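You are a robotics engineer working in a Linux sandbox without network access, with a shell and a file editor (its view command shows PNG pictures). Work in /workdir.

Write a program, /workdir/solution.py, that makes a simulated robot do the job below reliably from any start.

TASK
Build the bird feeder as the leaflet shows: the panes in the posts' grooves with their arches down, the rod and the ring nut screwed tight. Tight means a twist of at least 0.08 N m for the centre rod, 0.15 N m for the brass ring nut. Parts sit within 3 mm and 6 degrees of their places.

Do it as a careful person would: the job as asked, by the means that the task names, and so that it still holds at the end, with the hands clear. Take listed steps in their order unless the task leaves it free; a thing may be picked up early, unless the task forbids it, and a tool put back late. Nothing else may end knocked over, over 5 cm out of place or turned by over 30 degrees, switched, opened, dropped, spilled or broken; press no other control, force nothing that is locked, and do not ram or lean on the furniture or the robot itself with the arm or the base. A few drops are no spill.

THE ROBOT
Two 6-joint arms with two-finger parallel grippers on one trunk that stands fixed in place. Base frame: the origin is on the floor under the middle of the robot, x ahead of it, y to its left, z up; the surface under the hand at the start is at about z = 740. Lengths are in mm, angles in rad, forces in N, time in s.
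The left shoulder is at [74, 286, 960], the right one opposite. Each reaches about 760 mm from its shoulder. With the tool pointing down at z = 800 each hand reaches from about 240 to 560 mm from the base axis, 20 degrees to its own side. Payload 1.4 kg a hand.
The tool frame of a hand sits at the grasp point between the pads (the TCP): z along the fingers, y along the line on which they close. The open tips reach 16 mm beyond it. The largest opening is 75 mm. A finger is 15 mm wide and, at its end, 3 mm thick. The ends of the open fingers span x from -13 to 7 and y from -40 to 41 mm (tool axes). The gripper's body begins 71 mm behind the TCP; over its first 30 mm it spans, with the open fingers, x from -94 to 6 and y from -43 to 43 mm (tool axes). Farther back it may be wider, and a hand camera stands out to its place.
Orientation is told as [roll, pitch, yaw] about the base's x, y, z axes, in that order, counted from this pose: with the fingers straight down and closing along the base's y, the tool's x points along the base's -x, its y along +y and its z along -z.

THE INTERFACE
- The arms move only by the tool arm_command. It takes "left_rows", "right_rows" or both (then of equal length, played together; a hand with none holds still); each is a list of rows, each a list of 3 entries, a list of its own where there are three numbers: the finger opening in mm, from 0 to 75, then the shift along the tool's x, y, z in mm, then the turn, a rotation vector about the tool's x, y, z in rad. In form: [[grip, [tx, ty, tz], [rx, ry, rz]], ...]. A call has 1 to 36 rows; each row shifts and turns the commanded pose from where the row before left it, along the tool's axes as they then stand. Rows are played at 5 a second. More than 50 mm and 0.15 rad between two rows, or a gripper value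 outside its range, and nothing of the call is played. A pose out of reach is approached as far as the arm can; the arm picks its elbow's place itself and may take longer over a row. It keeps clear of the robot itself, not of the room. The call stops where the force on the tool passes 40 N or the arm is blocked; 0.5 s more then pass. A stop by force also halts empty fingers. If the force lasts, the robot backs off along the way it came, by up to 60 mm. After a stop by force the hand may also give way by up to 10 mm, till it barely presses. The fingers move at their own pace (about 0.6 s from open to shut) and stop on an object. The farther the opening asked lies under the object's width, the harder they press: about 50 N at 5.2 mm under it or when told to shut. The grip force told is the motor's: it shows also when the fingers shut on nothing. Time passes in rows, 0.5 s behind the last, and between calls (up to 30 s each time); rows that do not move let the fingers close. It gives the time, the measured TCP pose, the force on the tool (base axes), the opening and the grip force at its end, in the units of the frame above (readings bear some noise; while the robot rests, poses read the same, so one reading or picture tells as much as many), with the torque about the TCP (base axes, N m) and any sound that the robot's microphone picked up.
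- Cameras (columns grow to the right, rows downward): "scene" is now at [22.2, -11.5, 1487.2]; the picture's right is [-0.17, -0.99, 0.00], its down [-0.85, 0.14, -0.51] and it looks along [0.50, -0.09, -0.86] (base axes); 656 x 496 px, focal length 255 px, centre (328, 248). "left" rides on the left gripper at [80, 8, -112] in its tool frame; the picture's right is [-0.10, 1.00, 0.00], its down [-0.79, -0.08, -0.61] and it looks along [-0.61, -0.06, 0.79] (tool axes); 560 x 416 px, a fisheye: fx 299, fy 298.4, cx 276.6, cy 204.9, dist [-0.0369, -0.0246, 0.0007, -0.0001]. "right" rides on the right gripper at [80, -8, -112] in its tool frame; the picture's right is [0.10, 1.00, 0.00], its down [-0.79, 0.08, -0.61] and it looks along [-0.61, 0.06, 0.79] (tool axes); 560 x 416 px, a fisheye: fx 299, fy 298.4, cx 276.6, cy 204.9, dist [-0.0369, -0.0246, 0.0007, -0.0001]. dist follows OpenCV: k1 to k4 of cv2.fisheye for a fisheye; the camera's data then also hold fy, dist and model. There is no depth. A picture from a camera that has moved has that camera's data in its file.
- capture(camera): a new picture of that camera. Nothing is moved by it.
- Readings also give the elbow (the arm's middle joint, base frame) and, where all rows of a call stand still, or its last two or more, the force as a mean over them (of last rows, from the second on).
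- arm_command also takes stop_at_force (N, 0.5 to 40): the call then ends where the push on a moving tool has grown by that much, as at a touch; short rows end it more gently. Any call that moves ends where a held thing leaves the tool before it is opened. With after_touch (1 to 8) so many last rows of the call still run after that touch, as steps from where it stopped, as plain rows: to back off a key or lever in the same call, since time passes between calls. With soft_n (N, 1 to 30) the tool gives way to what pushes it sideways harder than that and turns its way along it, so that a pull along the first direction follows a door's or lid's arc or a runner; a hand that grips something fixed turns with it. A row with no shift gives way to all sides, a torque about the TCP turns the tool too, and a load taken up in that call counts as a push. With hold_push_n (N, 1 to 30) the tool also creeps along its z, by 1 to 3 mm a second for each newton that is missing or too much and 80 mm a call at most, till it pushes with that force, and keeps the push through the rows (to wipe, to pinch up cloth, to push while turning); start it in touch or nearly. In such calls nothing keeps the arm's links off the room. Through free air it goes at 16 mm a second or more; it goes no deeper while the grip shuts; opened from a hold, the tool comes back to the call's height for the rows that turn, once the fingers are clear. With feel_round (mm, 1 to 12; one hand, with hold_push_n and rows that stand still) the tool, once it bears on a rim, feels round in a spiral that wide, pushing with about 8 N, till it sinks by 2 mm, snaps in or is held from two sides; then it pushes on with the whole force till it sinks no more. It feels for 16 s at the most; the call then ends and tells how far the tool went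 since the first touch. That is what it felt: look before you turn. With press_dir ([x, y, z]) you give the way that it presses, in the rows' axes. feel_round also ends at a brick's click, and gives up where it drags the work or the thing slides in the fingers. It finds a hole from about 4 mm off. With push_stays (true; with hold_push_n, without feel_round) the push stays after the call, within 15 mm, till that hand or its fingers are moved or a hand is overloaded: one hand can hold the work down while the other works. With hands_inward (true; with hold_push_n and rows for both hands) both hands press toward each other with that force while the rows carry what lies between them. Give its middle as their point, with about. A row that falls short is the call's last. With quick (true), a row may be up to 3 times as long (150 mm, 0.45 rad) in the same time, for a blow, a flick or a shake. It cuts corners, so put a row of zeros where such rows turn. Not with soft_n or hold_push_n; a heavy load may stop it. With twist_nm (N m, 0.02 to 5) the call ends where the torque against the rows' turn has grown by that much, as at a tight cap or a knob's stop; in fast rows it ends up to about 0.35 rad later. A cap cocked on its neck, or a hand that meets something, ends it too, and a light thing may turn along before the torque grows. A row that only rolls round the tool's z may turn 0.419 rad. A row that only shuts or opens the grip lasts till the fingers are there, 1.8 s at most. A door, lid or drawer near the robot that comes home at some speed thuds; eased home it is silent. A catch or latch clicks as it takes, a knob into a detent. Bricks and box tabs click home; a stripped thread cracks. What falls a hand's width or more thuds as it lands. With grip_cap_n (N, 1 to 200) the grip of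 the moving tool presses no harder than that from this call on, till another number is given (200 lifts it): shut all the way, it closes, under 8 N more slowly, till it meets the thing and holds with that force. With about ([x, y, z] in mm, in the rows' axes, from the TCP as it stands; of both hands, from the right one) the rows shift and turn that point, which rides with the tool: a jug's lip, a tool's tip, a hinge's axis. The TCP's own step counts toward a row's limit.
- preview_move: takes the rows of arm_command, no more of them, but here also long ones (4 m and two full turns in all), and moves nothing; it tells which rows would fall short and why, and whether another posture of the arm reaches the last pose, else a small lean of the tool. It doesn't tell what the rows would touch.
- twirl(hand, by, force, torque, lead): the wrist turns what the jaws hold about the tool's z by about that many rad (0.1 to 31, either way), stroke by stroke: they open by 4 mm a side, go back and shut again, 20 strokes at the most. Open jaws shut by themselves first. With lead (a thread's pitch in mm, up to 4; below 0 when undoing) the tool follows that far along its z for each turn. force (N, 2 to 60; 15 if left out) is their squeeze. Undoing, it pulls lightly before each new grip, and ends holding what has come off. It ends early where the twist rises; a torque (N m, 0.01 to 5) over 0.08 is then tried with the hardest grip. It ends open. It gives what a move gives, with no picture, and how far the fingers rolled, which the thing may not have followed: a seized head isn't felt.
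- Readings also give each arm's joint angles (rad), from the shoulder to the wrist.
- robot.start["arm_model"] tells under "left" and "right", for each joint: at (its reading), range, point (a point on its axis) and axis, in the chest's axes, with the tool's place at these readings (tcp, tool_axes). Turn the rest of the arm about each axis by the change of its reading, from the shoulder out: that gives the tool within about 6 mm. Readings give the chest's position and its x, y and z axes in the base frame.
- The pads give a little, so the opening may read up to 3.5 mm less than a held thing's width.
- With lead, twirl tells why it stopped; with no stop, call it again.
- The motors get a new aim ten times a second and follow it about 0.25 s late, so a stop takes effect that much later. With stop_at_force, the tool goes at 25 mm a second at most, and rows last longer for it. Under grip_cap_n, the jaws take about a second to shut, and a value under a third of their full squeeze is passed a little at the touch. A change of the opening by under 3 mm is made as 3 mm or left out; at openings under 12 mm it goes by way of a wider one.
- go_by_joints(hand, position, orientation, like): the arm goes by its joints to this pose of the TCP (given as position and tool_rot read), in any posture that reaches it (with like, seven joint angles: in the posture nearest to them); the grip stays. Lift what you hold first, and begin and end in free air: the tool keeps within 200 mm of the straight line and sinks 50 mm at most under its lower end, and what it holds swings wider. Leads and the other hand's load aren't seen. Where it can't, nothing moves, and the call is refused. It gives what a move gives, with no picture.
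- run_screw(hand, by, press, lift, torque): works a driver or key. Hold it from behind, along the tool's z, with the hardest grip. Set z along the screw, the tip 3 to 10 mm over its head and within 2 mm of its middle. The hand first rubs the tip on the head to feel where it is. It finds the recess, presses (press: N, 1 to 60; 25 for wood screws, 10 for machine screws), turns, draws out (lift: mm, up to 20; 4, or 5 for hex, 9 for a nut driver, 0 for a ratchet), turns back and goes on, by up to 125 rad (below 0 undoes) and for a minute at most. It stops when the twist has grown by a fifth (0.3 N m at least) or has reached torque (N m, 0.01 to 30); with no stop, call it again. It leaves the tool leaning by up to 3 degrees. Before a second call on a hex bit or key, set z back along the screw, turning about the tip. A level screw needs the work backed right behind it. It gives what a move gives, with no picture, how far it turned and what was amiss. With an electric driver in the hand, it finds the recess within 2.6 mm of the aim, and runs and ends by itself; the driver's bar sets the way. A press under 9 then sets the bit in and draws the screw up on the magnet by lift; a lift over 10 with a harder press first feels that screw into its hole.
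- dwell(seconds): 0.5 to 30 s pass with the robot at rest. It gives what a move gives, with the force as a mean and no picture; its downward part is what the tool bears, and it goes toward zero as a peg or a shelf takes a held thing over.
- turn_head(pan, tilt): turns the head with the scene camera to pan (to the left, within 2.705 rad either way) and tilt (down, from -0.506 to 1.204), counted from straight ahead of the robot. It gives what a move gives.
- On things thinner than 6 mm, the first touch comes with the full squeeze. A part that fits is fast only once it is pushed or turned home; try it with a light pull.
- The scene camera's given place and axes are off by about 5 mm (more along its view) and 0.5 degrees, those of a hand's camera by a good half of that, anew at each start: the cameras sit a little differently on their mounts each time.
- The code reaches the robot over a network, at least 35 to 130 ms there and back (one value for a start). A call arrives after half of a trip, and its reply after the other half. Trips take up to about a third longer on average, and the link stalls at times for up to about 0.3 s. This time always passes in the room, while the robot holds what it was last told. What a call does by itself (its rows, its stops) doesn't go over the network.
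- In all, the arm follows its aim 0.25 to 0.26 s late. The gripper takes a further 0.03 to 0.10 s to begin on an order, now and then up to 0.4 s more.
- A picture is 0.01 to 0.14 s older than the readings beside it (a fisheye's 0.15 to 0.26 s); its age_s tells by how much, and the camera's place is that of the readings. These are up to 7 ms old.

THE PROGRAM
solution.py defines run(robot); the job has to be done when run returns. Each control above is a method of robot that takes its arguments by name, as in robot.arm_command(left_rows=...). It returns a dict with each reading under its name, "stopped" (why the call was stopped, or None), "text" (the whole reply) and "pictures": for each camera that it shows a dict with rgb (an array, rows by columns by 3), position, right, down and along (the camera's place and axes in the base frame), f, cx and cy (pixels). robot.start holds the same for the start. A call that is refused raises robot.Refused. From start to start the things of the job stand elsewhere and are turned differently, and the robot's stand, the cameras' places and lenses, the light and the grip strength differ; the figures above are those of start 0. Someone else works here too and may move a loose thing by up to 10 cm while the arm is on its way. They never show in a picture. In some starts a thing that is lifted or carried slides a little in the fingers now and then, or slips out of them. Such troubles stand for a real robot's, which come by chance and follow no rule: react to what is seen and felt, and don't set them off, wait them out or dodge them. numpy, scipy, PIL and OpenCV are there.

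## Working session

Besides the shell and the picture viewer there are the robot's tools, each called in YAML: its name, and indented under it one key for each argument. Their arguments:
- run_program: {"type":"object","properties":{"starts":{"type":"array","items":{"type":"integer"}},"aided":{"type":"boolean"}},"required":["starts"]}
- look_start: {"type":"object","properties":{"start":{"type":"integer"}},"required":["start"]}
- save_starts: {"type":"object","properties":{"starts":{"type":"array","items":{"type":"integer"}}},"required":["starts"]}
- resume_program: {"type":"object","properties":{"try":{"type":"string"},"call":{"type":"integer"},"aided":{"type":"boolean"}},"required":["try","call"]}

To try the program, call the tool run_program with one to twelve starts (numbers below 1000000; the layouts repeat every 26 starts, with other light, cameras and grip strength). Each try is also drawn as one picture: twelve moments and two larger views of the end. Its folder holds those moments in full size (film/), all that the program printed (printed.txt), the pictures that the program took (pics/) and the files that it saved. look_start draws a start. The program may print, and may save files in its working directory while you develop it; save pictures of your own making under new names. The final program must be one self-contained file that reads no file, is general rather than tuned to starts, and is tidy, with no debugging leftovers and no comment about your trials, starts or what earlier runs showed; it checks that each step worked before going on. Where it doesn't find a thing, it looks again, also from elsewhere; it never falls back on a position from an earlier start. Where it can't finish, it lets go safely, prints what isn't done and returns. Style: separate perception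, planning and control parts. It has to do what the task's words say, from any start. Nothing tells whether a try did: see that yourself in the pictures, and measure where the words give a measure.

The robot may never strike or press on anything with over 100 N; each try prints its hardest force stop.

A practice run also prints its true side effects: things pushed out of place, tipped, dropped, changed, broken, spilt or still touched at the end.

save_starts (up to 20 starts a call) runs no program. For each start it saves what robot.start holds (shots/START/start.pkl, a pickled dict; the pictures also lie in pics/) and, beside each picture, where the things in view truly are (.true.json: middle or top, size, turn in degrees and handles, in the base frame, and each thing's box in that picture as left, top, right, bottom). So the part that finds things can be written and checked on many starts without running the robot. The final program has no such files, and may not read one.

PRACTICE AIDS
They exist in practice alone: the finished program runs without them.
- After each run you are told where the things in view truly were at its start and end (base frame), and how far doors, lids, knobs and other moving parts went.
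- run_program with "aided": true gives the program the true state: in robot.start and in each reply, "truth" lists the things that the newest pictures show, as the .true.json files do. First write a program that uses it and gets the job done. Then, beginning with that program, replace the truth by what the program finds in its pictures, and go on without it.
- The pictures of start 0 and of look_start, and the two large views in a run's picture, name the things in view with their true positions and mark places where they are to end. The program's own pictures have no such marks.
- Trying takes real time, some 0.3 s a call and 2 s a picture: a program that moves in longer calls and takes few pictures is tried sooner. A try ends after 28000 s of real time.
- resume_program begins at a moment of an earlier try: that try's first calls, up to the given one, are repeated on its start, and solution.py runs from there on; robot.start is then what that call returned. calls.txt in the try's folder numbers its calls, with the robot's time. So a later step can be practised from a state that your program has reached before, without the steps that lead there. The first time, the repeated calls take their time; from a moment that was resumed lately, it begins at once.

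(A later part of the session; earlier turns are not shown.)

```bash
cd /workdir; cat src/g_find.py
```

```text
# ======================================================================================================================
# Perception: finding things by colour and silhouette
# ======================================================================================================================

# For each colour: the range of hue (degrees), of saturation, and of brightness against the table's.
COLOURS = {"red": (-47, -10, 0.27, 9, -9, 9), "copper": (-52, -20, 0.35, 9, -9, 9), "wood": (-71, -47, 0.22, 9, -9, 9),
           "yellow": (-100, -70, 0.5, 9, -9, 9), "brass": (-105, -66, 0.25, 9, -9, 9),
           "green": (-178, -120, 0.17, 9, -9, 0.1), "glass": (-195, -110, 0.12, 9, 0.08, 9),
           "blue": (-240, -205, 0.36, 9, -9, 0), "table": (-245, -195, 0.13, 0.33, -0.8, 0.3),
           "steel": (-270, 90, 0, 0.11, -0.6, 9), "paper": (-270, 90, 0, 0.14, 0.15, 9)}


class Patches:
    """What a view shows towards a grid of points, past the robot: which of them are in sight, and their colours."""

    def __init__(self, world, view, points):
        self.points, self.eye, pixels = points, view.eye(), view.project(points)
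        self.seen = view.inside(pixels, 2)
        self.hide([(node, 15.0 * (node.name == "arm")) for node in world.blinds() if node not in world.things])
        r, g, b = np.moveaxis(np.log(view.sample(pixels) + 8), -1, 0)
        tones, usual = np.stack([r - g, b - g, g], -1), vec(-0.17, 0.13, 5.0)
        table = self.seen & (np.abs(tones - usual) < (0.13, 0.11, 0.4)).all(-1)
        if table.sum() > 0.1 * self.seen.sum() + 50:
            tones += usual - np.median(tones[table], 0)
        self.hue = (np.degrees(np.arctan2(tones[..., 1], tones[..., 0])) + 270) % 360 - 270
        self.saturation, self.light = np.hypot(tones[..., 0], tones[..., 1]), tones[..., 2] - usual[2]

    def hide(self, blinds):
        """Takes out of sight what lies behind some nodes, each given with a margin."""
        coarse = self.points[::3, ::3]
        hidden = np.zeros(coarse.shape[:2], np.uint8)
        for node, margin in blinds:
            back = inv(node.world())
            eye, points = carry(back, self.eye), carry(back, coarse.reshape(-1, 3))
            if in_front(node.shape, eye, points):
                hidden |= node.shape.hides(eye, points, max(margin, 0.5 + 0.012 * norm(eye))).reshape(hidden.shape)
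        hidden = cv2.dilate(np.kron(hidden, np.ones((3, 3), np.uint8)), np.ones((3, 3), np.uint8))
        self.seen &= hidden[:self.seen.shape[0], :self.seen.shape[1]] == 0

    def mask(self, colour, ranges=COLOURS):
        mask = self.seen.copy()
        for values, (low, high) in zip((self.hue, self.saturation, self.light), np.reshape(ranges[colour], (3, 2))):
            mask &= (values >= low) & (values <= high)
        return mask.astype(np.uint8)


class Ground(Patches):
    """A view laid out on the table's plane, in square cells."""

    def __init__(self, world, view, low, high, cell):
        self.low, self.cell = np.asarray(low, float), cell
        x, y = np.meshgrid(np.arange(low[0], high[0], cell), np.arange(low[1], high[1], cell))
        super().__init__(world, view, np.stack([x, y, np.full_like(x, TABLE)], -1))

    def _outlines(self, shape, t):
        """The convex outlines, in cells, that a shape's solids cover."""
        outlines = []
        for _, corners, _ in shape.solids:
            sight = carry(t, corners) - self.eye
            cast = self.eye[:2] + sight[:, :2] * (TABLE - self.eye[2]) / np.minimum(sight[:, 2:], -20)
            outlines.append(cv2.convexHull(((cast - self.low) / self.cell).astype(np.float32))[:, 0])
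        return outlines

    @staticmethod
    def _paint(outlines, origin, size):
        image = np.zeros(size[::-1], np.uint8)
        for outline in outlines:
            cv2.fillConvexPoly(image, np.rint(8 * (outline - origin)).astype(np.int32), 1, cv2.LINE_8, 3)
        return image

    def cover(self, node, margin=3.0):
        """Takes the cells out of sight that a known thing covers; on wood, what has a vivid colour still shows."""
        covered = self._paint(self._outlines(node.shape, node.world()), 0, self.seen.shape[::-1])
        covered = cv2.dilate(covered, disc(margin / self.cell)) > 0
        if node.shape.colour == "wood":
            covered &= (self.mask("green") | self.mask("blue")) == 0
        self.seen &= ~covered

    def match(self, mask, shape, t, reach):
        """The best overlap of a shape's silhouette with a mask, within reach of pose t: (score, pose)."""
        outlines = self._outlines(shape, t)
        ring = max(2, round(5 / self.cell))
        origin = np.floor(np.vstack(outlines).min(0)).astype(int) - ring
        size = np.ceil(np.vstack(outlines).max(0)).astype(int) + ring + 1 - origin
        if size.max() > 400:
            return 0.0, t
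        inner = self._paint(outlines, origin, tuple(size))
        border = cv2.dilate(inner, disc(ring)) - inner
        reach = np.ceil(np.divide(reach, self.cell)).astype(int) * np.ones(2, int)
        move = np.c_[np.eye(2), reach - origin]
        colour, seen = (cv2.warpAffine(image, move, tuple(size + 2 * reach), flags=cv2.INTER_NEAREST)
                        for image in (mask, self.seen.view(np.uint8)))
        hit, spill, shown = (cv2.matchTemplate(image, kernel, cv2.TM_CCORR)
                             for image, kernel in ((colour, inner), (colour, border), (seen, inner)))
        score = hit / (0.6 * shown + 0.4 * inner.sum() + spill)
        row, column = np.unravel_index(score.argmax(), score.shape)
        return float(score.max()), shift(*(vec(column, row) - reach) * self.cell, 0) @ t

    def locate(self, shape, rests):
        """The poses at which a shape best explains the patches of its colour: [(score, pose)], the best first.

        Each rest is a pose of the shape over the table's origin, and the turn after which it looks the same.
        """
        mask = self.mask(shape.colour)
        count, labels, boxes, _ = cv2.connectedComponentsWithStats(cv2.dilate(mask, disc(6 / self.cell)))
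        least = 0.15 * ConvexHull(carry(rests[0][0], shape.solids[0][1])[:, :2]).volume / self.cell ** 2
        found = []
        for label in np.flatnonzero(np.bincount(labels[mask > 0], minlength=count) > max(least, 6)):
            middle = np.r_[self.low + (boxes[label, :2] + boxes[label, 2:4] / 2) * self.cell, TABLE]
            reach = boxes[label, 2:4] * self.cell / 2
            for rest, period in rests:
                height = carry(rest, shape.middle)[2]
                spot = middle + (self.eye - middle) * height / (self.eye[2] - TABLE) - carry(rest, shape.middle)
                pivot = spot + carry(rest, shape.middle)
                yaws = np.arange(0, period, 0.2) if period else [0]
                score, t = max((self.match(mask, shape, spun(pose(spot) @ rest, pivot, yaw), reach) for yaw in yaws),
                               key=first)
                for yaws in ((-0.07, 0, 0.07), (-0.025, 0, 0.025)):
                    score, t = max((self.match(mask, shape, spun(t, carry(t, shape.middle), yaw), 12)
                                    for yaw in (yaws if period else [0])), key=first)
                found.append((score * (1 if rest is rests[0][0] else 0.85), t))
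        return sorted(found, key=first, reverse=True)

    def table_sides(self):
        """Between which values of y the table lies."""
        band = (self.points[0, :, 0] > 200) & (self.points[0, :, 0] < 650)
        share = self.mask("table")[:, band].sum(1) / (self.seen[:, band].sum(1) + 10)
        on = np.flatnonzero(cv2.blur(share[:, None], (1, 5))[:, 0] > 0.3)
        return self.points[on[[0, -1]], 0, 1] if len(on) else self.points[[0, -1], 0, 1]

    def leaflet(self, sides):
        """The ends of the lower edge of the sheet that stands on the table, if there is one."""
        x, y = self.points[..., 0], self.points[..., 1]
        paper = self.mask("paper") & (x > 450) & (x < 900) & (y > sides[0] + 20) & (y < sides[1] - 20)
        paper = cv2.morphologyEx(paper, cv2.MORPH_CLOSE, disc(10 / self.cell))
        paper = cv2.morphologyEx(paper, cv2.MORPH_OPEN, disc(10 / self.cell))
        _, labels, boxes, _ = cv2.connectedComponentsWithStats(paper)
        if len(boxes) < 2 or boxes[1:, 4].max() * self.cell ** 2 < 8000:
            return None
        sheet = self.points[labels == 1 + boxes[1:, 4].argmax()]
        foot = sheet[sheet[:, 0] < sheet[:, 0].min() + 60]
        return foot[:, 0].min(), foot[:, 1].min(), foot[:, 1].max()


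def disc(radius):
    return cv2.getStructuringElement(cv2.MORPH_ELLIPSE, (2 * round(radius) + 1,) * 2)


def first(pair):
    return pair[0]


def mark_bounds(world, ground):
    """Notes the table's sides, and as zones to keep out of: the neighbouring tables and the leaflet."""
    world.sides = ground.table_sides()
    boxes = [((300, world.sides[0] - 30, TABLE), (1200, -1500, 950)), ((300, world.sides[1] + 30, TABLE), (1200, 1500, 950))]
    leaflet = ground.leaflet(world.sides)
    if leaflet:
        boxes.append(((leaflet[0] - 5, leaflet[1] - 10, TABLE), (leaflet[0] + 200, leaflet[2] + 10, 1060)))
    world.zones = [Node(pose(), None, zone_shape(*box), "zone") for box in boxes]


def unexplained(world, view, middle, reach, cell, sought=None):
    """The part of the table round a point that a view shows, without what is known to be there."""
    low, high = np.maximum(middle[:2] - reach, (150, -900)), np.minimum(middle[:2] + reach, (900, 1000))
    ground = Ground(world, view, low, high, cell)
    if world.sides is None:
        mark_bounds(world, ground)
    x, y = ground.points[..., 0], ground.points[..., 1]
    ground.seen &= (y > world.sides[0] - 40) & (y < world.sides[1] - 8)
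    for zone in world.zones[2:]:
        ground.seen &= (x < zone.shape.low[0] + 5) | (y < zone.shape.low[1])
    for thing in world.things:
        if sought is None or not thing.hangs_on(sought):
            ground.cover(thing, 6)
    return ground


def candidates(world, ground, kind):
    """Where a thing of some kind may be, by its silhouette: [(score, pose, holder or None)], the best first."""
    if kind in (POST_RACK, PANE_RACK):
        part, _, places = STOCK[kind]
        found = [(score, t, None) for score, t in ground.locate(joined_shape(part.shape, places), [(pose(), PI)])]
    else:
        found = [(score, t, None) for score, t in ground.locate(kind.shape, kind.rests)]
    if kind is PERCH:
        for block, slot in itertools.product(world.of_kind(PERCH_BLOCK), PERCH_SLOTS):
            found.append((ground.match(ground.mask("green"), kind.shape, block.world() @ slot, 8)[0] + 0.1, slot, block))

    def refutals(t, holder):
        middle = carry(Node(t, holder).world(), kind.shape.middle)
        return sum(other is kind and norm(middle - where) < 25 for other, where in world.refuted)

    found = [(score - 0.25 * refutals(t, holder), t, holder) for score, t, holder in found]
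    return sorted((each for each in found if each[0] > 0.3), key=first, reverse=True)


def niches(world, thing):
    """The free places near a thing, in holders or on the base, that are made for its kind: [(pose, holder)]."""
    places = [(seat, world.base) for seat in SEATS.get(thing.kind, ()) if world.of_kind(BASE)]
    places += [(t, holder) for holder in world.of_kind(*STOCK) if STOCK[holder.kind][0] is thing.kind
               for t in STOCK[holder.kind][2]]
    taken = [other.world()[:3, 3] for other in world.of_kind(thing.kind) if other is not thing]
    return [(t, holder) for t, holder in places for at in [(holder.world() @ t)[:3, 3]]
            if norm((at - thing.middle())[:2]) < 90 and all(norm(at - other) > 15 for other in taken)]


def put(world, thing, t, holder, spread):
    """Takes a thing to be at a candidate's place."""
    if holder:
        world.stand(thing, holder, t, STOCK[holder.kind][1] if holder.kind in STOCK else thing.kind.entry)
    else:
        world.lay(thing, t, spread, 0.01 + 4 / max(thing.shape.radius, 20))


WANTED = {POST_RACK: 1, PANE_RACK: 1, BASE: 1, PERCH_BLOCK: 1, FRAME: 1, ROD_BLOCK: 1, ROOF: 1, CONE: 1, PERCH: 4,
          CUP: 2, WASHER: 1, NUT: 1, ROD: 1, POST: 4, PANE: 4}


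def missing(world):
    """The kinds of which too few are known; what comes in a holder counts only once that is known."""
    awaited = [STOCK[holder][0] for holder in STOCK if not world.of_kind(holder)]
    return [kind for kind, count in WANTED.items() if len(world.of_kind(kind)) < count and kind not in awaited]


def survey(world, view, middle, reach, cell):
    """Adds the missing things that a view shows round a point."""
    ground = unexplained(world, view, middle, reach, cell)
    for kind in missing(world):
        while kind in missing(world):
            found = candidates(world, ground, kind)
            if not found:
                break
            _, t, holder = found[0]
            if kind in STOCK:
                t = flat(*t[:3, 3], wrap(yaw_of(t), 2 * PI / kind.folds))
            added = [Thing(kind, t)]
            put(world, added[0], t, holder, 4 * cell)
            if kind in STOCK:
                part, depth, places = STOCK[kind]
                for place in places:
                    added.append(Thing(part, place))
                    world.stand(added[-1], added[0], place, depth)
            world.things += added
            if kind.shape.radius > 70:
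                world.measure(view, added[0])
            for thing in added:
                ground.cover(thing, 8)


def rediscover(world, view, thing):
    """Looks for a thing round where it was thought to be; tells whether it was found, and takes in where."""
    was, trials = thing.middle(), []
    ground = unexplained(world, view, was, 130 + thing.shape.radius, 1.5 + thing.shape.radius / 150, thing)
    others = [node for node in world.blinds() if not node.hangs_on(thing)]
    for score, t, holder in candidates(world, ground, thing.kind)[:4] + [(0.6, *niche) for niche in niches(world, thing)]:
        t = min(t @ thing.kind.spins, key=lambda each: norm(offset(thing.t, each)[3:]))
        double = Node(t, holder, thing.shape)
        belief = Belief(double, np.diag(vec(4, 4, 4, 0.05, 0.05, 0.05) ** 2))
        share = fit(view, double, belief, others + [double], (7, 5, 3, 2)).share()
        if share > 0.45:
            trials.append((score + share - norm(carry(double.world(), thing.shape.middle) - was) / 500, t, double))
    if not trials:
        return False
    _, t, double = max(trials, key=first)
    if thing.parent is double.parent and world.try_fit(view, thing, start=double.t).surprise < 12:
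        if world.measure(view, thing, 0.45, start=double.t):
            return True
    put(world, thing, t, double.parent, 20.0)
    return world.measure(view, thing, 0.45, start=double.t)
```

```bash
cd /workdir; cat src/j_grasp.py
```

```text
# ======================================================================================================================
# Planning: grasps
# ======================================================================================================================

BACK_OFF, TAKE_GAP, LEAVE_GAP, TURN_GAP, LIFT = 35.0, 12.0, 8.0, 22.0, 12.0
STROKE_STEP = 0.08


class Hold:
    """A way to hold a thing: the arm, the tool's pose in the thing's frame, and the width between the pads.

    The hand may come in with a slight lean, which the thing takes on as the fingers shut.
    """

    def __init__(self, arm, grasp, width, lean=0.0):
        self.arm, self.grasp, self.width, self.lean = arm, grasp, width, turn(X * lean)

    def tool(self, thing, back=0.0):
        return thing.world() @ self.grasp @ self.lean @ shift(0, 0, -back)


def strain(room):
    """The cost of a posture that keeps so far from the limits."""
    return np.where(room > 0.03, 0.06 / np.maximum(room, 0.03), np.inf)


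def tightness(clearance):
    return np.where(clearance > 0, 1 / (1 + np.maximum(clearance, 0) / 2), np.inf)


def still_room(world, without=()):
    """The obstacles that stay when the arms are out of the way."""
    nodes = [thing for thing in world.things if thing not in without and not world.holder(thing)]
    return Room(nodes + world.zones + [world.plate])


def grasp_costs(arm, room, kind, t, grasps, gaps, rise, past_it=True):
    """The cost of each grasp for taking or leaving a thing at pose t, from where it is lifted by rise.

    The hand has to come in along its z with the given gap, clear of all else and, with past_it, of the thing.
    """
    tools, gaps = (t @ grasps).reshape(-1, 4, 4), np.broadcast_to(gaps, grasps.shape[:-2]).ravel()
    stages = [tools, tools @ shift(0, 0, -BACK_OFF), moved_by(tools, rise * Z)]
    stages += [moved_by(tools, height * Z) for height in np.arange(35, rise - 10, 35)]
    postures, margins = arm.inverse(stages, 1)
    costs = strain(margins.min(0))
    with_thing = Room(room.nodes + [Node(t, None, kind.shape)]) if past_it else room
    for i, stage in enumerate(postures):
        rows = np.flatnonzero(np.isfinite(costs))
        if len(rows):
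            cost = tightness((with_thing if i < 2 else room).clearance(arm, stage[rows], gaps[rows]))
            costs[rows] += cost if i == 0 else 0.3 * cost
    return costs.reshape(grasps.shape[:-2])


def all_grasps(kind):
    """A kind's grasps in each of its spins."""
    return kind.spins[:, None] @ kind.grasps


def take_costs(world, thing, without=()):
    """The cost of each of a thing's grasps for each arm, and the lean that they call for: none, if there is a choice."""
    kind, room, choices = thing.kind, still_room(world, (thing, *without)), []
    neighbours = Room([node for node in room.nodes if not node.hangs_on(thing.parent)])
    for lean in (0.0, 0.09, -0.09) if kind is PANE else (0.0,):
        grasps = all_grasps(kind) @ turn(X * lean)
        costs = np.array([grasp_costs(arm, room, kind, thing.world(), grasps, kind.widths + TAKE_GAP, thing.depth + LIFT)
                          for arm in world.arms])
        for arm, table in zip(world.arms, costs):
            spin, i = np.nonzero(np.isfinite(table))
            shut = hand_parts(arm, thing.world() @ grasps[spin, i], kind.widths[i])
            table[spin, i] += np.clip(2 - np.min([neighbours.gaps(*part) for part in shut], 0) / 4, 0, 3)
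        choices.append((costs + kind.costs + 5 * abs(lean), lean))
        if choices[0][0].min() < 2:
            break
    return min(choices, key=lambda choice: choice[0].min())


def seat_costs(world, arm, thing, seat, grasps, widths):
    """The cost of each of some grasps for putting a thing into a seat, in each of the spins that it may have there."""
    kind = thing.kind
    t = world.base.world() @ seat @ shift(0, 0, kind.fall)
    costs = grasp_costs(arm, still_room(world, [thing]), kind, t, kind.seat_spins[:, None] @ grasps,
                        widths + LEAVE_GAP, kind.entry - kind.fall + LIFT, False)
    if kind.thread:
        onward = np.maximum.accumulate([np.roll(costs, i, 0) for i in range(9)])
        costs = onward[2] + 0.25 * np.isinf(onward).sum(0)
    return costs


def cheapest(costs):
    return np.unravel_index(np.argmin(costs), np.shape(costs))


def plan_seating(world, arm, seats):
    """The cheapest of some seats for what an arm holds: (cost, seat, the thing's pose in it)."""
    thing = arm.held
    costs = [seat_costs(world, arm, thing, seat, inv(thing.t)[None], arm.gap)[:, 0] for seat in seats]
    i, spin = cheapest(costs)
    return costs[i][spin], seats[i], seats[i] @ thing.kind.seat_spins[spin]


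def seating_options(world, arm, thing, seats):
    """The cost of each of a kind's grasps for putting a thing in the best of some seats."""
    kind = thing.kind
    return np.min([seat_costs(world, arm, thing, seat, kind.grasps, kind.widths) for seat in seats], (0, 1))


def plan_stroke(room, arm, thing, tool, gap):
    """The postures that turn a tool clockwise round an upright thing, as far as it goes."""
    angles = np.arange(0, 3.5, STROKE_STEP)
    postures, margins = arm.inverse([spun(tool, thing.world()[:3, 3], -angle) for angle in angles])
    clear = room.clearance(arm, postures, gap)
    bad = (margins < 0.031) | (clear < min(1, clear[0] - 1)) | np.r_[False, np.abs(np.diff(postures, axis=0)).max(1) > 0.5]
    return postures[:max(bad.argmax(), 1)] if bad.any() else postures


def plan_screwing(world, thing):
    """The hold on a thing that stands on its thread from which the longest strokes can be made."""
    thread, room, choices = thing.kind.thread, still_room(world, [thing]), []
    for arm, spin in itertools.product(world.arms, spins(24)):
        tool = thing.world() @ spin @ thread.grasp
        postures = plan_stroke(room, arm, thing, tool, thread.width + TURN_GAP)
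        cost = 3 * strain(arm.room(postures)).max() + 5 * (arm.inverse(tool @ shift(0, 0, -BACK_OFF))[1] < 0.01)
        if len(postures) > 6 and np.isfinite(cost):
            choices.append((cost - len(postures), Hold(arm, spin @ thread.grasp, thread.width)))
    if not choices:
        raise Trouble("no way to turn the " + thing.name)
    return min(choices, key=first)[1]


def arm_nodes(arm, q, gap):
    """An arm's parts as they would stand in some posture."""
    frames = arm.frames(q[None])
    parts = hand_parts(arm, frames[6], gap) + [(arm.joints[i].shape, frames[i]) for i in (1, 2, 3)]
    return [Node(poses[0], None, shape) for shape, poses in parts]


def hands_apart(hold, taker, grasps, widths):
    """How far a second hand keeps from one that holds a thing, while the one comes in and the other leaves."""
    tools = np.array([hold.grasp, hold.grasp @ shift(0, 0, -BACK_OFF / 2)])
    parts = hand_parts(hold.arm, tools, [hold.width, hold.width + LEAVE_GAP])
    giver = Room([Node(t, None, shape) for shape, poses in parts for t in poses])
    return np.min([giver.gaps(shape, poses) for back in (0, BACK_OFF / 2)
                   for shape, poses in hand_parts(taker, grasps @ shift(0, 0, -back), widths + TAKE_GAP)], 0)


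def plan_hand_over(world, thing, hold, wishes, rng):
    """Where and how the other hand takes a thing over; wishes are the costs of the kind's grasps for it.

    Gives (cost, the giver's posture, the taker's hold), or None.
    """
    kind, giver, taker = thing.kind, hold.arm, world.other(hold.arm)
    spin, index = np.nonzero(np.broadcast_to(np.isfinite(wishes), all_grasps(kind).shape[:2]))
    if not len(index):
        return None
    grasps, widths = all_grasps(kind)[spin, index], kind.widths[index]
    costs = (wishes + kind.costs + kind.shallow)[index] + 3 * tightness(hands_apart(hold, taker, grasps, widths) - 2) - 0.4
    costs += 1 + grasps[:, :3, 2] @ hold.grasp[:3, 2]
    best = np.argsort(costs)[:min(40, np.isfinite(costs).sum())]
    if not len(best):
        return None
    grasps, widths, costs = grasps[best], widths[best], costs[best]

    count = 500
    tools = np.tile(pose(), (count, 1, 1))
    tools[:, :3, 3] = rng.uniform((280, -220, 850), (580, 220, 1080), (count, 3))
    angles = rng.uniform((-2.0, 0.0, -2.0), (0.3, 1.7, 2.0), (count, 3)) * (giver.side, -1, 1)
    tools[:, :3, :3] = Rotation.from_euler("ZYZ", angles).as_matrix() @ TOOL_DOWN
    giving, margins = giver.inverse([tools, tools @ shift(0, 0, -BACK_OFF)], 1)
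    away = np.linalg.norm(tools[:, :2, 3] - world.base.world()[:2, 3], axis=1)
    own = strain(margins.min(0)) + np.clip((190 - away) / 100, 0, 1) + (tools[:, 2, 3] - 850) / 400
    room = still_room(world, [thing])
    rows = np.flatnonzero(np.isfinite(own))
    rows = rows[room.clearance(giver, giving[0, rows], hold.width, (kind.shape, inv(hold.grasp))) > 20]
    taken = (tools[rows] @ inv(hold.grasp))[:, None] @ grasps
    taking, margins = taker.inverse([taken, taken @ shift(0, 0, -BACK_OFF)], 1)
    total = own[rows, None] + costs + strain(margins.min(0))
    for i, j in zip(*np.unravel_index(np.argsort(total, None)[:min(60, np.isfinite(total).sum())], total.shape)):
        limbs = Room(arm_nodes(giver, giving[0, rows[i]], hold.width)[4:] + room.nodes)
        if limbs.clearance(taker, taking[:, i, j], widths[j] + TAKE_GAP).min() > 20:
            return total[i, j], giving[0, rows[i]], Hold(taker, grasps[j], widths[j])
    return None


def relay_options(world, arm, thing, wishes):
    """The cost of each of a kind's grasps for the other hand, if an arm is then to take the thing back as it wishes."""
    kind, costs = thing.kind, [np.full(len(wishes), np.inf)]
    for spin, i in itertools.product(kind.spins[::len(kind.spins) // 4 + 1], np.argsort(wishes + kind.costs)[:18:3]):
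        if np.isfinite(wishes[i]):
            hold = Hold(arm, spin @ kind.grasps[i], kind.widths[i])
            apart = hands_apart(hold, world.other(arm), kind.grasps, kind.widths)
            costs.append(wishes[i] + 1 + kind.grasps[:, :3, 2] @ hold.grasp[:3, 2] + tightness(apart - 4))
    return np.min(costs, 0)


def plan_take(world, thing, seats, rng):
    """How to take a thing: so that it can go straight to a seat, else by a hand-over, else anyhow. None if not at all."""
    kind = thing.kind
    takes, lean = take_costs(world, thing)

    def hold(choice):
        return Hold(world.arms[choice[0]], all_grasps(kind)[choice[1:]], kind.widths[choice[2]], lean)

    if not np.isfinite(takes).any():
        return None
    if seats:
        wishes = np.array([seating_options(world, arm, thing, seats) for arm in world.arms])
        direct = takes + wishes[:, None]
        if direct.min() < 4.5:
            return hold(cheapest(direct))
        choices = [(direct.min(), cheapest(direct))]
        onward = [relay_options(world, arm, thing, wish) for arm, wish in zip(world.arms, wishes)][::-1]
        varied = takes + rng.uniform(0, 0.5, takes.shape) + np.minimum(onward, 9)[:, None]
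        for choice in zip(*np.unravel_index(np.argsort(varied, None)[:min(6, np.isfinite(takes).sum())], takes.shape)):
            over = plan_hand_over(world, thing, hold(choice), wishes[1 - choice[0]], rng)
            if over:
                choices.append((takes[choice] + over[0], choice))
        if np.isfinite(min(choices, key=first)[0]):
            return hold(min(choices, key=first)[1])
        takes += np.where(np.isfinite(wishes.min(1)), 0, 2)[:, None, None]
    return hold(cheapest(takes))


def plan_pairing(world, things, seats):
    """The seat for the first of some like things, chosen so that all of them can be put in with the least trouble."""
    kind = things[0].kind
    takes = np.array([take_costs(world, thing, things[:i])[0].min(1) for i, thing in enumerate(things)])
    puts = np.array([[seating_options(world, arm, things[0], [seat]) for arm in world.arms] for seat in seats])
    direct = (takes[:, None] + puts).min((2, 3))
    handed = 4 + (takes.min(2)[:, None] + (puts + kind.costs).min(2)[:, ::-1]).min(2)
    costs = np.minimum(np.minimum(direct, handed), 15)
    order = min(itertools.permutations(range(len(seats)), len(things)), key=lambda way: costs[range(len(way)), way].sum())
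    return seats[order[0]]


def plan_spot(world, arm, keep_off, rng):
    """A free place on the table, in easy reach, where an arm can put down what it holds; keep_off is a Room."""
    thing, room = arm.held, still_room(world, [arm.held])
    brink = 25 + thing.shape.radius
    spots = rng.uniform((215, world.sides[0] + brink, -PI), (620, world.sides[1] - brink, PI), (3000, 3))
    rests = [rest @ spin for rest, _ in thing.kind.rests for spin in thing.kind.spins]
    rest = min(rests, key=lambda t: (t @ inv(thing.t))[2, 2].round(1))
    poses = np.array([flat(x, y, TABLE, yaw) for x, y, yaw in spots]) @ rest
    costs = strain(arm.inverse(poses @ inv(thing.t), 1)[1])
    poses, costs = poses[np.isfinite(costs)], costs[np.isfinite(costs)]
    costs += np.linalg.norm(poses[:, :2, 3] - thing.middle()[:2], axis=1) / 300
    costs += np.maximum(np.linalg.norm(poses[:, :2, 3] - arm.foot[:2], axis=1) - 380, 0) / 100
    free = np.minimum(room.gaps(thing.shape, poses), keep_off.gaps(thing.shape, poses))
    costs += np.where(free > 13, (Room.FAR - free) / 5, np.inf)
    for i in np.argsort(costs)[:min(200, np.isfinite(costs).sum())]:
        if grasp_costs(arm, room, thing.kind, moved_by(poses[i], 3 * Z), inv(thing.t)[None], arm.gap + 16, 40)[0] < 3:
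            return poses[i]
    raise Trouble("no free place for the " + thing.name)


def plan_pull(world, arm, thing):
    """Which way and how far a thing can be drawn towards an arm, and the point of its outline to draw it by."""
    room, t, out = still_room(world, [thing]), thing.world(), unit((thing.middle() - arm.foot) * (1, 1, 0))
    pulls = [rot(Z * angle) @ out * -length for angle in fan(1.2, 0.3) for length in (25, 45, 70, 100)]
    pulls = [pull for pull in pulls if room.gaps(thing.shape, moved_by(t, np.outer((0.3, 0.6, 1), pull))).min() > 8]
    pull = min(pulls or [-25 * out], key=lambda way: way @ out + 0.3 * norm(way))
    beads, back = carry(t, thing.shape.beads[:, :3]), -unit(pull)
    middle = beads.mean(0)
    behind = ((beads - middle) @ back + thing.shape.beads[:, 3])[np.abs(cross(beads - middle, back)[:, 2]) < 15].max(initial=0)
    return pull, middle + behind * back


def plan_rake(world, hold, stick, thing, rng):
    """How a part in a hand goes down behind a thing and draws it nearer: (cost, the tool's first pose, its way)."""
    arm, beads, count = hold.arm, stick.shape.beads, 600
    pull, rear = plan_pull(world, arm, thing)
    back, load = -unit(pull), (stick.shape, inv(hold.grasp))
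    angles = rng.uniform((-0.6, -1.7, -PI), (0.6, -0.4, PI), (count, 3))
    angles[:, 0] += math.atan2(rear[1] - arm.foot[1], rear[0] - arm.foot[0])
    tools = np.tile(pose(), (count, 1, 1))
    tools[:, :3, :3] = Rotation.from_euler("ZYZ", angles).as_matrix() @ TOOL_DOWN
    points = carry(load[1], beads[:, :3]) @ tools[:, :3, :3].transpose(0, 2, 1)
    low = (points[..., 2] - beads[:, 3]).argmin(1)
    tips = points[np.arange(count), low]
    tools[:, :3, 3] = vec(*rear[:2], TABLE + 2.5) + 12 * back + beads[low, 3:] * (back + Z) - tips
    way = pull - 12 * back
    postures, margins = arm.inverse([moved_by(tools, by) for by in (0 * Z, 45 * Z, way / 2, way)], 1)
    costs = strain(margins.min(0)) + np.maximum((points @ back).max(1) - tips @ back - 8, 0) / 10
    costs += (TABLE + 100 - tools[:, 2, 3]) / 40
    rows = np.argsort(costs)[:min(60, np.isfinite(costs).sum())]
    if not len(rows):
        return np.inf, None, way
    rooms = [still_room(world, [stick])] * 2 + [still_room(world, [stick, thing])] * 2
    clear = np.min([np.minimum(room.clearance(arm, stage[rows], hold.width) - 2, room.gaps(load[0], tool @ load[1]) - 3)
                    for room, stage, tool in zip(rooms, postures, arm.forward(postures[:, rows]))], 0)
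    costs = costs[rows] + 3 * tightness(clear)
    return costs.min(), tools[rows[costs.argmin()]], way


def plan_stick(world, thing, rng):
    """Another loose part, and the hold on it, with which a thing can be raked."""
    choices = [(np.inf, None, None)]
    for stick in world.of_kind(PERCH, NUT):
        if stick is not thing and stick.seat is None and not thing.parent and min(choices, key=first)[0] > 3:
            kind, takes = stick.kind, take_costs(world, stick)[0]
            takes += rng.uniform(0, 0.3, takes.shape) - np.abs(kind.grasps[:, 0, 3]) / 60
            for arm, costs in zip(world.arms, takes):
                for i in zip(*np.unravel_index(np.argsort(costs, None)[:min(5, np.isfinite(costs).sum())], costs.shape)):
                    hold = Hold(arm, all_grasps(kind)[i], kind.widths[i[1]])
                    choices.append((costs[i] + plan_rake(world, hold, stick, thing, rng)[0], stick, hold))
    if not np.isfinite(min(choices, key=first)[0]):
        raise Trouble("the %s is out of reach" % thing.name)
    return min(choices, key=first)[1:]
```

```bash
cd /workdir; cat src/i_route.py; cat src/m_drive.py
```

```text
# ======================================================================================================================
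# Planning: clearance, routes and places to look from
# ======================================================================================================================

class Trouble(Exception):
    """Something did not go as planned; the step has to be thought out anew."""


class Room:
    """The obstacles as they stand at one moment, over the table."""

    FAR = 25.0

    def __init__(self, nodes):
        self.nodes = nodes
        self.backs = inv_all(np.array([node.world() for node in nodes]))
        self.lows = np.array([node.shape.low for node in nodes])[:, None]
        self.highs = np.array([node.shape.high for node in nodes])[:, None]

    def gaps(self, shape, poses):
        """How far a shape keeps from the obstacles at each of some poses, up to FAR."""
        middles = poses[:, :3, :3] @ shape.middle + poses[:, :3, 3]
        local = middles @ self.backs[:, :3, :3].transpose(0, 2, 1) + self.backs[:, None, :3, 3]
        near = np.linalg.norm(local - np.clip(local, self.lows, self.highs), axis=-1) < shape.radius + self.FAR
        least, beads = np.full(len(poses), self.FAR), shape.beads
        for m in np.flatnonzero(near.any(1)):
            rows = np.flatnonzero(near[m] & (least > -3))
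            t = self.backs[m] @ poses[rows]
            points = beads[:, :3] @ t[:, :3, :3].transpose(0, 2, 1) + t[:, None, :3, 3]
            reach = self.FAR + beads[:, 3].max()
            row, bead = np.nonzero(((points > self.lows[m] - reach) & (points < self.highs[m] + reach)).all(-1))
            if len(row):
                np.minimum.at(least, rows[row], self.nodes[m].shape.distance(points[row, bead]) - beads[bead, 3])
        return least

    def gaps_over_table(self, shape, poses):
        heights = (poses[:, 2, :3] @ shape.corners.T).min(1) + poses[:, 2, 3] - TABLE
        return np.minimum(heights - 1, self.gaps(shape, poses))

    def clearance(self, arm, postures, gap, load=None):
        """How far an arm keeps from everything in each posture; load is a held shape and its pose in the tool."""
        frames = arm.frames(postures)
        tool = frames[6]
        hand = hand_parts(arm, tool, gap) + ([(load[0], tool @ load[1])] if load else [])
        limbs = [(arm.joints[i].shape, frames[i]) for i in (1, 2, 3)]
        least = np.min([self.gaps_over_table(shape, poses) for shape, poses in hand + limbs], 0)
        upper_arm, back = Room([Node(pose(), None, arm.joints[1].shape)]), inv_all(frames[1])
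        return np.min([least] + [upper_arm.gaps(shape, back @ poses) for shape, poses in hand], 0)


def hand_parts(arm, tools, gap):
    """The shapes of a hand and their poses, for an array of tool poses and one opening or one for each."""
    parts = [(arm.tool.shape, tools), (arm.case.shape, tools)]
    for finger, side in zip(arm.fingers, (1, -1)):
        poses = tools.copy()
        poses[:, :3, 3] += side * np.reshape(gap, (-1, 1)) / 2 * tools[:, :3, 1]
        parts.append((finger.shape, poses))
    return parts


def room_for(world, arm, without=()):
    """What an arm has to keep clear of."""
    nodes = world.solids() + world.zones
    return Room([n for n in nodes if not n.hangs_on(arm.links[0]) and not any(n is other for other in without)])


def load_of(arm):
    return arm.held and (arm.held.shape, arm.held.t)


def travel(a, b):
    """A measure, in mm, of the way between postures."""
    return np.linalg.norm((a - b) * (380, 380, 380, 300, 300, 280), axis=-1)


def folded(arm, heading):
    """A posture with the hand drawn in, high up and pointing down."""
    return vec(-arm.side * heading, 0.0, 1.55, 1.35, PI / 2, 0.0)


def via_postures(arm, ends, rng):
    """Postures that may lead round obstacles between two others."""
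    postures = []
    for q in ends:
        t = arm.forward(q)
        inward = unit((arm.foot - t[:3, 3]) * (1, 1, 0))
        ways = [Z, Z + 0.8 * inward, -t[:3, 2], inward + 0.3 * Z]
        poses = moved_by(t, [way * length for way in ways for length in (35, 90, 170)])
        raised, room = arm.inverse(poses, 2)
        postures += list(raised[room > 0.02]) + [folded(arm, -arm.side * q[0])]
        postures += [q - vec(0, back, 0, 0, 0, 0) for back in (0.2, 0.45)]
    blend = ends[0] + rng.uniform(-0.1, 1.1, (24, 1)) * (ends[1] - ends[0])
    postures += list(blend + rng.normal((0, -0.35, 0, 0, 0, 0), (0.2, 0.2, 0.3, 0.3, 0.25, 0.4), (24, 6)))
    postures = np.array(postures)
    return postures[arm.room(postures) > 0.02]


def way_out(room, arm, q, gap, load):
    """A short, straight path from a posture to where there is more room, and the clearance along it."""
    t, paths = arm.forward(q), []
    for way in (Z, -t[:3, 2], Z + 0.6 * unit((arm.foot - t[:3, 3]) * (1, 1, 0))):
        postures = np.vstack([q, arm.inverse(moved_by(t, np.outer(np.arange(8, 130, 8), unit(way))), 3)[0]])
        clear, smooth = room.clearance(arm, postures, gap, load), np.r_[True, travel(postures[1:], postures[:-1]) < 60]
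        good = smooth & (clear > min(clear[0] - 1.5, 8)) & (arm.room(postures) >= min(arm.room(q), 0.02))
        worth = np.where(np.logical_and.accumulate(good), np.minimum(clear, 19) - 0.15 * np.arange(len(clear)), -np.inf)
        paths.append((worth.max(), postures[:worth.argmax() + 1], clear[:worth.argmax() + 1]))
    return max(paths, key=first)[1:]


def plan_route(room, arm, start, goal, gap, load):
    """A clear route from one posture to another: legs, each a dense path of postures and the clearance along it."""

    def leg(a, b, margin, ends):
        postures = np.linspace(a, b, int(travel(a, b) / 14) + 2)
        clear = room.clearance(arm, postures, gap, load)
        needed = np.minimum(margin, np.min([at - 1.5 + 0.008 * margin * travel(postures, q) for q, at in ends], 0))
        return (postures, clear) if (clear >= needed).all() else None

    direct = leg(start, goal, 18, zip((start, goal), room.clearance(arm, np.array([start, goal]), gap, load)))
    if direct:
        return [direct]
    out, back = (way_out(room, arm, q, gap, load) for q in (start, goal))
    ends = [(postures[-1], clear[-1]) for postures, clear in (out, back)]
    for seed, margin in enumerate((18, 10, 4, 2)):
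        vias = via_postures(arm, [q for q, _ in ends], np.random.default_rng(seed))
        nodes = np.vstack([q for q, _ in ends] + [vias[room.clearance(arm, vias, gap, load) > margin / 2]])
        costs, legs = travel(nodes[:, None], nodes) + 100, {}
        while len(legs) < 60 + 30 * seed:
            total, before = dijkstra(costs, indices=1, return_predecessors=True)
            if total[0] > 1e5:
                break
            chain = [0]
            while chain[-1] != 1:
                chain.append(before[chain[-1]])
            for a, b in zip(chain, chain[1:]):
                if (a, b) not in legs:
                    legs[a, b] = leg(nodes[a], nodes[b], margin, ends)
                if legs[a, b] is None:
                    costs[a, b] = costs[b, a] = 1e6
                    break
            else:
                route = [out] + [legs[pair] for pair in zip(chain, chain[1:])] + [(back[0][::-1], back[1][::-1])]
                return [each for each in route if len(each[0]) > 1]
    raise Trouble("no clear way for the %s arm" % arm.name)


def paced(arm, postures, top):
    """The postures, a row apart, that run along a dense path from rest to rest, at up to top mm a row."""
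    tools = arm.forward(postures, nominal=True)
    turns = np.linalg.norm(np.diff(tools[:, :3, :3], axis=0), axis=(1, 2)) / math.sqrt(2)
    way = np.r_[0, np.cumsum(np.maximum(np.linalg.norm(np.diff(tools[:, :3, 3], axis=0), axis=1), 330 * turns) + 1e-6)]
    s = np.linspace(0, way[-1], 200)
    top = np.interp(s, way, np.broadcast_to(top, way.shape))
    speed = np.sqrt((top[None] ** 2 + 30 * np.abs(s[:, None] - s)).min(1))
    speed = np.minimum(speed, np.sqrt(30 * np.minimum(s, way[-1] - s) + 25))
    time = np.r_[0, np.cumsum(np.diff(s) * 2 / (speed[1:] + speed[:-1]))]
    at = np.interp(np.linspace(0, time[-1], int(time[-1]) + 2)[1:], time, s)
    return np.stack([np.interp(at, way, column) for column in postures.T], 1)


def straight(arm, a, b):
    """The dense path of postures that takes the tool straight from pose a to pose b."""
    way = offset(a, b)
    count = int(max(norm(way[:3]) / 8, norm(way[3:]) / 0.04)) + 2
    postures, room = arm.inverse([a @ step(way * share) for share in np.linspace(0, 1, count)])
    if room[1:].min() < -0.01:
        raise Trouble("out of the %s arm's reach" % arm.name)
    return postures


def first_clear(order, check, batch=24, most=400):
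    """The first of some candidates, given by their indices, that passes a check made in batches; or None."""
    for begin in range(0, min(len(order), most), batch):
        chosen = order[begin:begin + batch]
        passed = check(chosen)
        if passed.any():
            return chosen[passed.argmax()]
    return None


def plan_look(world, arm, point, distance, rng, wish=None, ignoring=(), also=()):
    """A posture from which the hand's camera sees a point, ignoring some things that may hide it.

    wish gives the cost of postures and lines of sight; also lists further nodes to keep clear of.
    """
    count = 1000
    heading = math.atan2(*(point - arm.foot)[1::-1])
    yaws, leans, rolls = rng.uniform((-1.7, -0.35, -0.7), (1.7, 1.0, 0.7), (count, 3)).T
    turns = Rotation.from_euler("ZYX", np.c_[heading + yaws, -leans, rolls]).as_matrix() @ TOOL_DOWN
    sight = turns @ arm.camera.t[:3, :3] @ unit(vec(0, -0.3, 1))
    distances = distance * (1 + rng.uniform(0, 1, (count, 1)) ** 2)
    eyes = point - sight * distances
    tools = np.tile(pose(), (count, 1, 1))
    tools[:, :3, :3], tools[:, :3, 3] = turns, eyes - turns @ arm.camera.t[:3, 3]
    postures, room = arm.inverse(tools, 2)
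    cost = distances[:, 0] / distance + (wish(postures, sight) if wish else travel(postures, arm.q) / 800 + sight[:, 2])
    space = room_for(world, arm)
    blinds = [node for node in space.nodes if node.name != "zone" and not any(node is other for other in ignoring)]
    space = Room(space.nodes + list(also))

    def check(chosen):
        clear = space.clearance(arm, postures[chosen], 75, load_of(arm)) > 20
        for node in blinds:
            back = inv(node.world())
            near = carry(back, point + (eyes[chosen] - point) * 0.1)
            if in_front(node.shape, carry(back, point), carry(back, eyes[chosen])):
                clear &= [not node.shape.hides(a, b[None])[0] for a, b in zip(near, carry(back, eyes[chosen]))]
        return clear

    order = np.flatnonzero(room > 0.08)
    best = first_clear(order[np.argsort(cost[order])], check)
    if best is None:
        raise Trouble("no place to look from for the %s arm" % arm.name)
    return postures[best]


# ======================================================================================================================
# Control: playing paths as rows
# ======================================================================================================================

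class Driver:
    """Moves the arms along paths of postures and keeps track of what they were last told."""

    DRAG = vec(3, 5, 2.4, 2.2, 1.5, 1) / 1000

    def __init__(self, robot, world):
        self.robot, self.world = robot, world
        self.aims = {arm: arm.q.copy() for arm in world.arms}
        self.grips = {arm: 75.0 for arm in world.arms}
        self.reply = robot.start

    def _rows(self, arm, postures):
        rows, before = [], self.aims[arm]
        for q in postures:
            for count in itertools.count(1):
                stops = np.linspace(before, q, count + 1)
                tools = arm.forward(stops, nominal=True)
                ways = np.array([offset(a, b) for a, b in zip(tools, tools[1:])])
                if (np.linalg.norm(ways.reshape(-1, 2, 3), axis=2) < (49.5, 0.149)).all():
                    break
            rows += [(stop, [self.grips[arm], way[:3].tolist(), way[3:].tolist()]) for stop, way in zip(stops[1:], ways)]
            before = q
        return rows

    def play(self, arm, postures, **options):
        """Plays postures, one to a row; raises Trouble if the arm was stopped or could not follow."""
        rows = self._rows(arm, postures)
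        for begin in range(0, len(rows), 36):
            stops, part = zip(*rows[begin:begin + 36])
            try:
                load, self.reply = arm.held, self.robot.arm_command(**{arm.name + "_rows": list(part)}, **options)
            except self.robot.Refused as refusal:
                raise Trouble("a move was refused: %s" % refusal) from refusal
            self.world.read(self.reply)
            self.aims[arm] = stops[-1]
            short = re.search("out of reach|would meet[^.\n]*", self.reply["text"])
            cause = self.reply["stopped"] or (short and short.group()) or (load is not arm.held and "it lost its load")
            if cause:
                self.aims[arm] = arm.q.copy()
                raise Trouble("the %s arm stopped: %s" % (arm.name, cause))

    def _finish(self, arm, postures):
        """Plays a path through free air and comes to rest; what the arm then lags beyond its friction is an offset."""
        lead = self._led(arm, postures, 1.0)[-1] - postures[-1]
        self.play(arm, np.vstack([postures, postures[-1], postures[-1]]))
        self.aims[arm] = arm.q + np.clip(self.aims[arm] - arm.q, lead - 0.6 * self.DRAG, lead + 0.6 * self.DRAG)

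    def go(self, arm, goal, without=()):
        """Goes to a posture by a clear route."""
        room = room_for(self.world, arm, without)
        gap = arm.gap if arm.held else max(arm.gap, self.grips[arm])
        legs = plan_route(room, arm, self.aims[arm], goal, gap, load_of(arm))
        rows = [paced(arm, postures, np.clip(10 + 2.2 * clear, 12, 46)) for postures, clear in legs]
        self._finish(arm, np.vstack(rows))

    def _led(self, arm, postures, gain=6.0):
        """Postures to ask for so that the joints, which lag by their friction, go through the given ones."""
        steps = np.diff(np.vstack([arm.q, postures]), axis=0)
        lead, led = np.clip(self.aims[arm] - arm.q, -self.DRAG, self.DRAG), []
        for q, change in zip(postures, steps):
            lead = np.clip(lead + gain * change, -self.DRAG, self.DRAG)
            led.append(q + lead)
        return np.array(led)

    def follow(self, arm, postures, top, push=None, **options):
        """Goes along a dense path of postures, pushing with some force on what is in the way."""
        rows = self._led(arm, paced(arm, postures, top))
        if push is not None:
            rows += [arm.jacobian(q).T @ np.r_[push / 1000, 0, 0, 0] / arm.STIFFNESS for q in rows]
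        self.play(arm, np.vstack([rows, rows[-1]]), **options)

    def glide(self, arm, goal, top=20.0, push=None):
        """Takes the tool straight to a pose."""
        self.follow(arm, straight(arm, arm.tool.world(), goal), top, push)

    def glide_freely(self, arm, goal, top=20.0):
        """Glides through free air; by as much as the arm misses the pose, this move and later ones are put right."""
        for _ in range(2):
            postures = straight(arm, arm.tool.world(), goal)
            self.follow(arm, postures, top)
            self.aims[arm] = self.aims[arm] + 0.7 * (arm.q - postures[-1])
            if norm((arm.tool.world() - goal)[:3, 3]) < 4:
                return

    def sink(self, arm, tools, wind_up=0.0):
        """Goes through tool poses, one to a row, with each joint led the way it turns as the tool sinks.

        wind_up, one for each row, first sets the joints back, so that all come to the end from that side.
        """
        postures, margins = arm.inverse(tools)
        if margins.min() < -0.01:
            raise Trouble("out of the %s arm's reach" % arm.name)
        sense = np.where(np.linalg.solve(arm.jacobian(postures[-1]), np.r_[-Z, 0, 0, 0]) < -1e-4, -1, 1)
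        rows = postures + sense * (self.DRAG - np.reshape(wind_up, (-1, 1)) * (self.DRAG + 0.008))
        self.play(arm, np.vstack([rows, rows[-1]]))

    def grip(self, arm, opening, force=200.0):
        self.grips[arm] = float(np.clip(opening, 0, 75))
        self.play(arm, [self.aims[arm]], grip_cap_n=force)

    def twist(self, arm):
        """The torque that works against a hand that turns clockwise, as seen from above."""
        return self.reply[arm.name + "_moment"][2]

    def turn_head(self, pan, tilt):
        self.world.read(self.robot.turn_head(pan=pan, tilt=tilt))

    def look(self, name):
        return self.world.view(name, self.robot.capture(camera=name)["pictures"][name])
```

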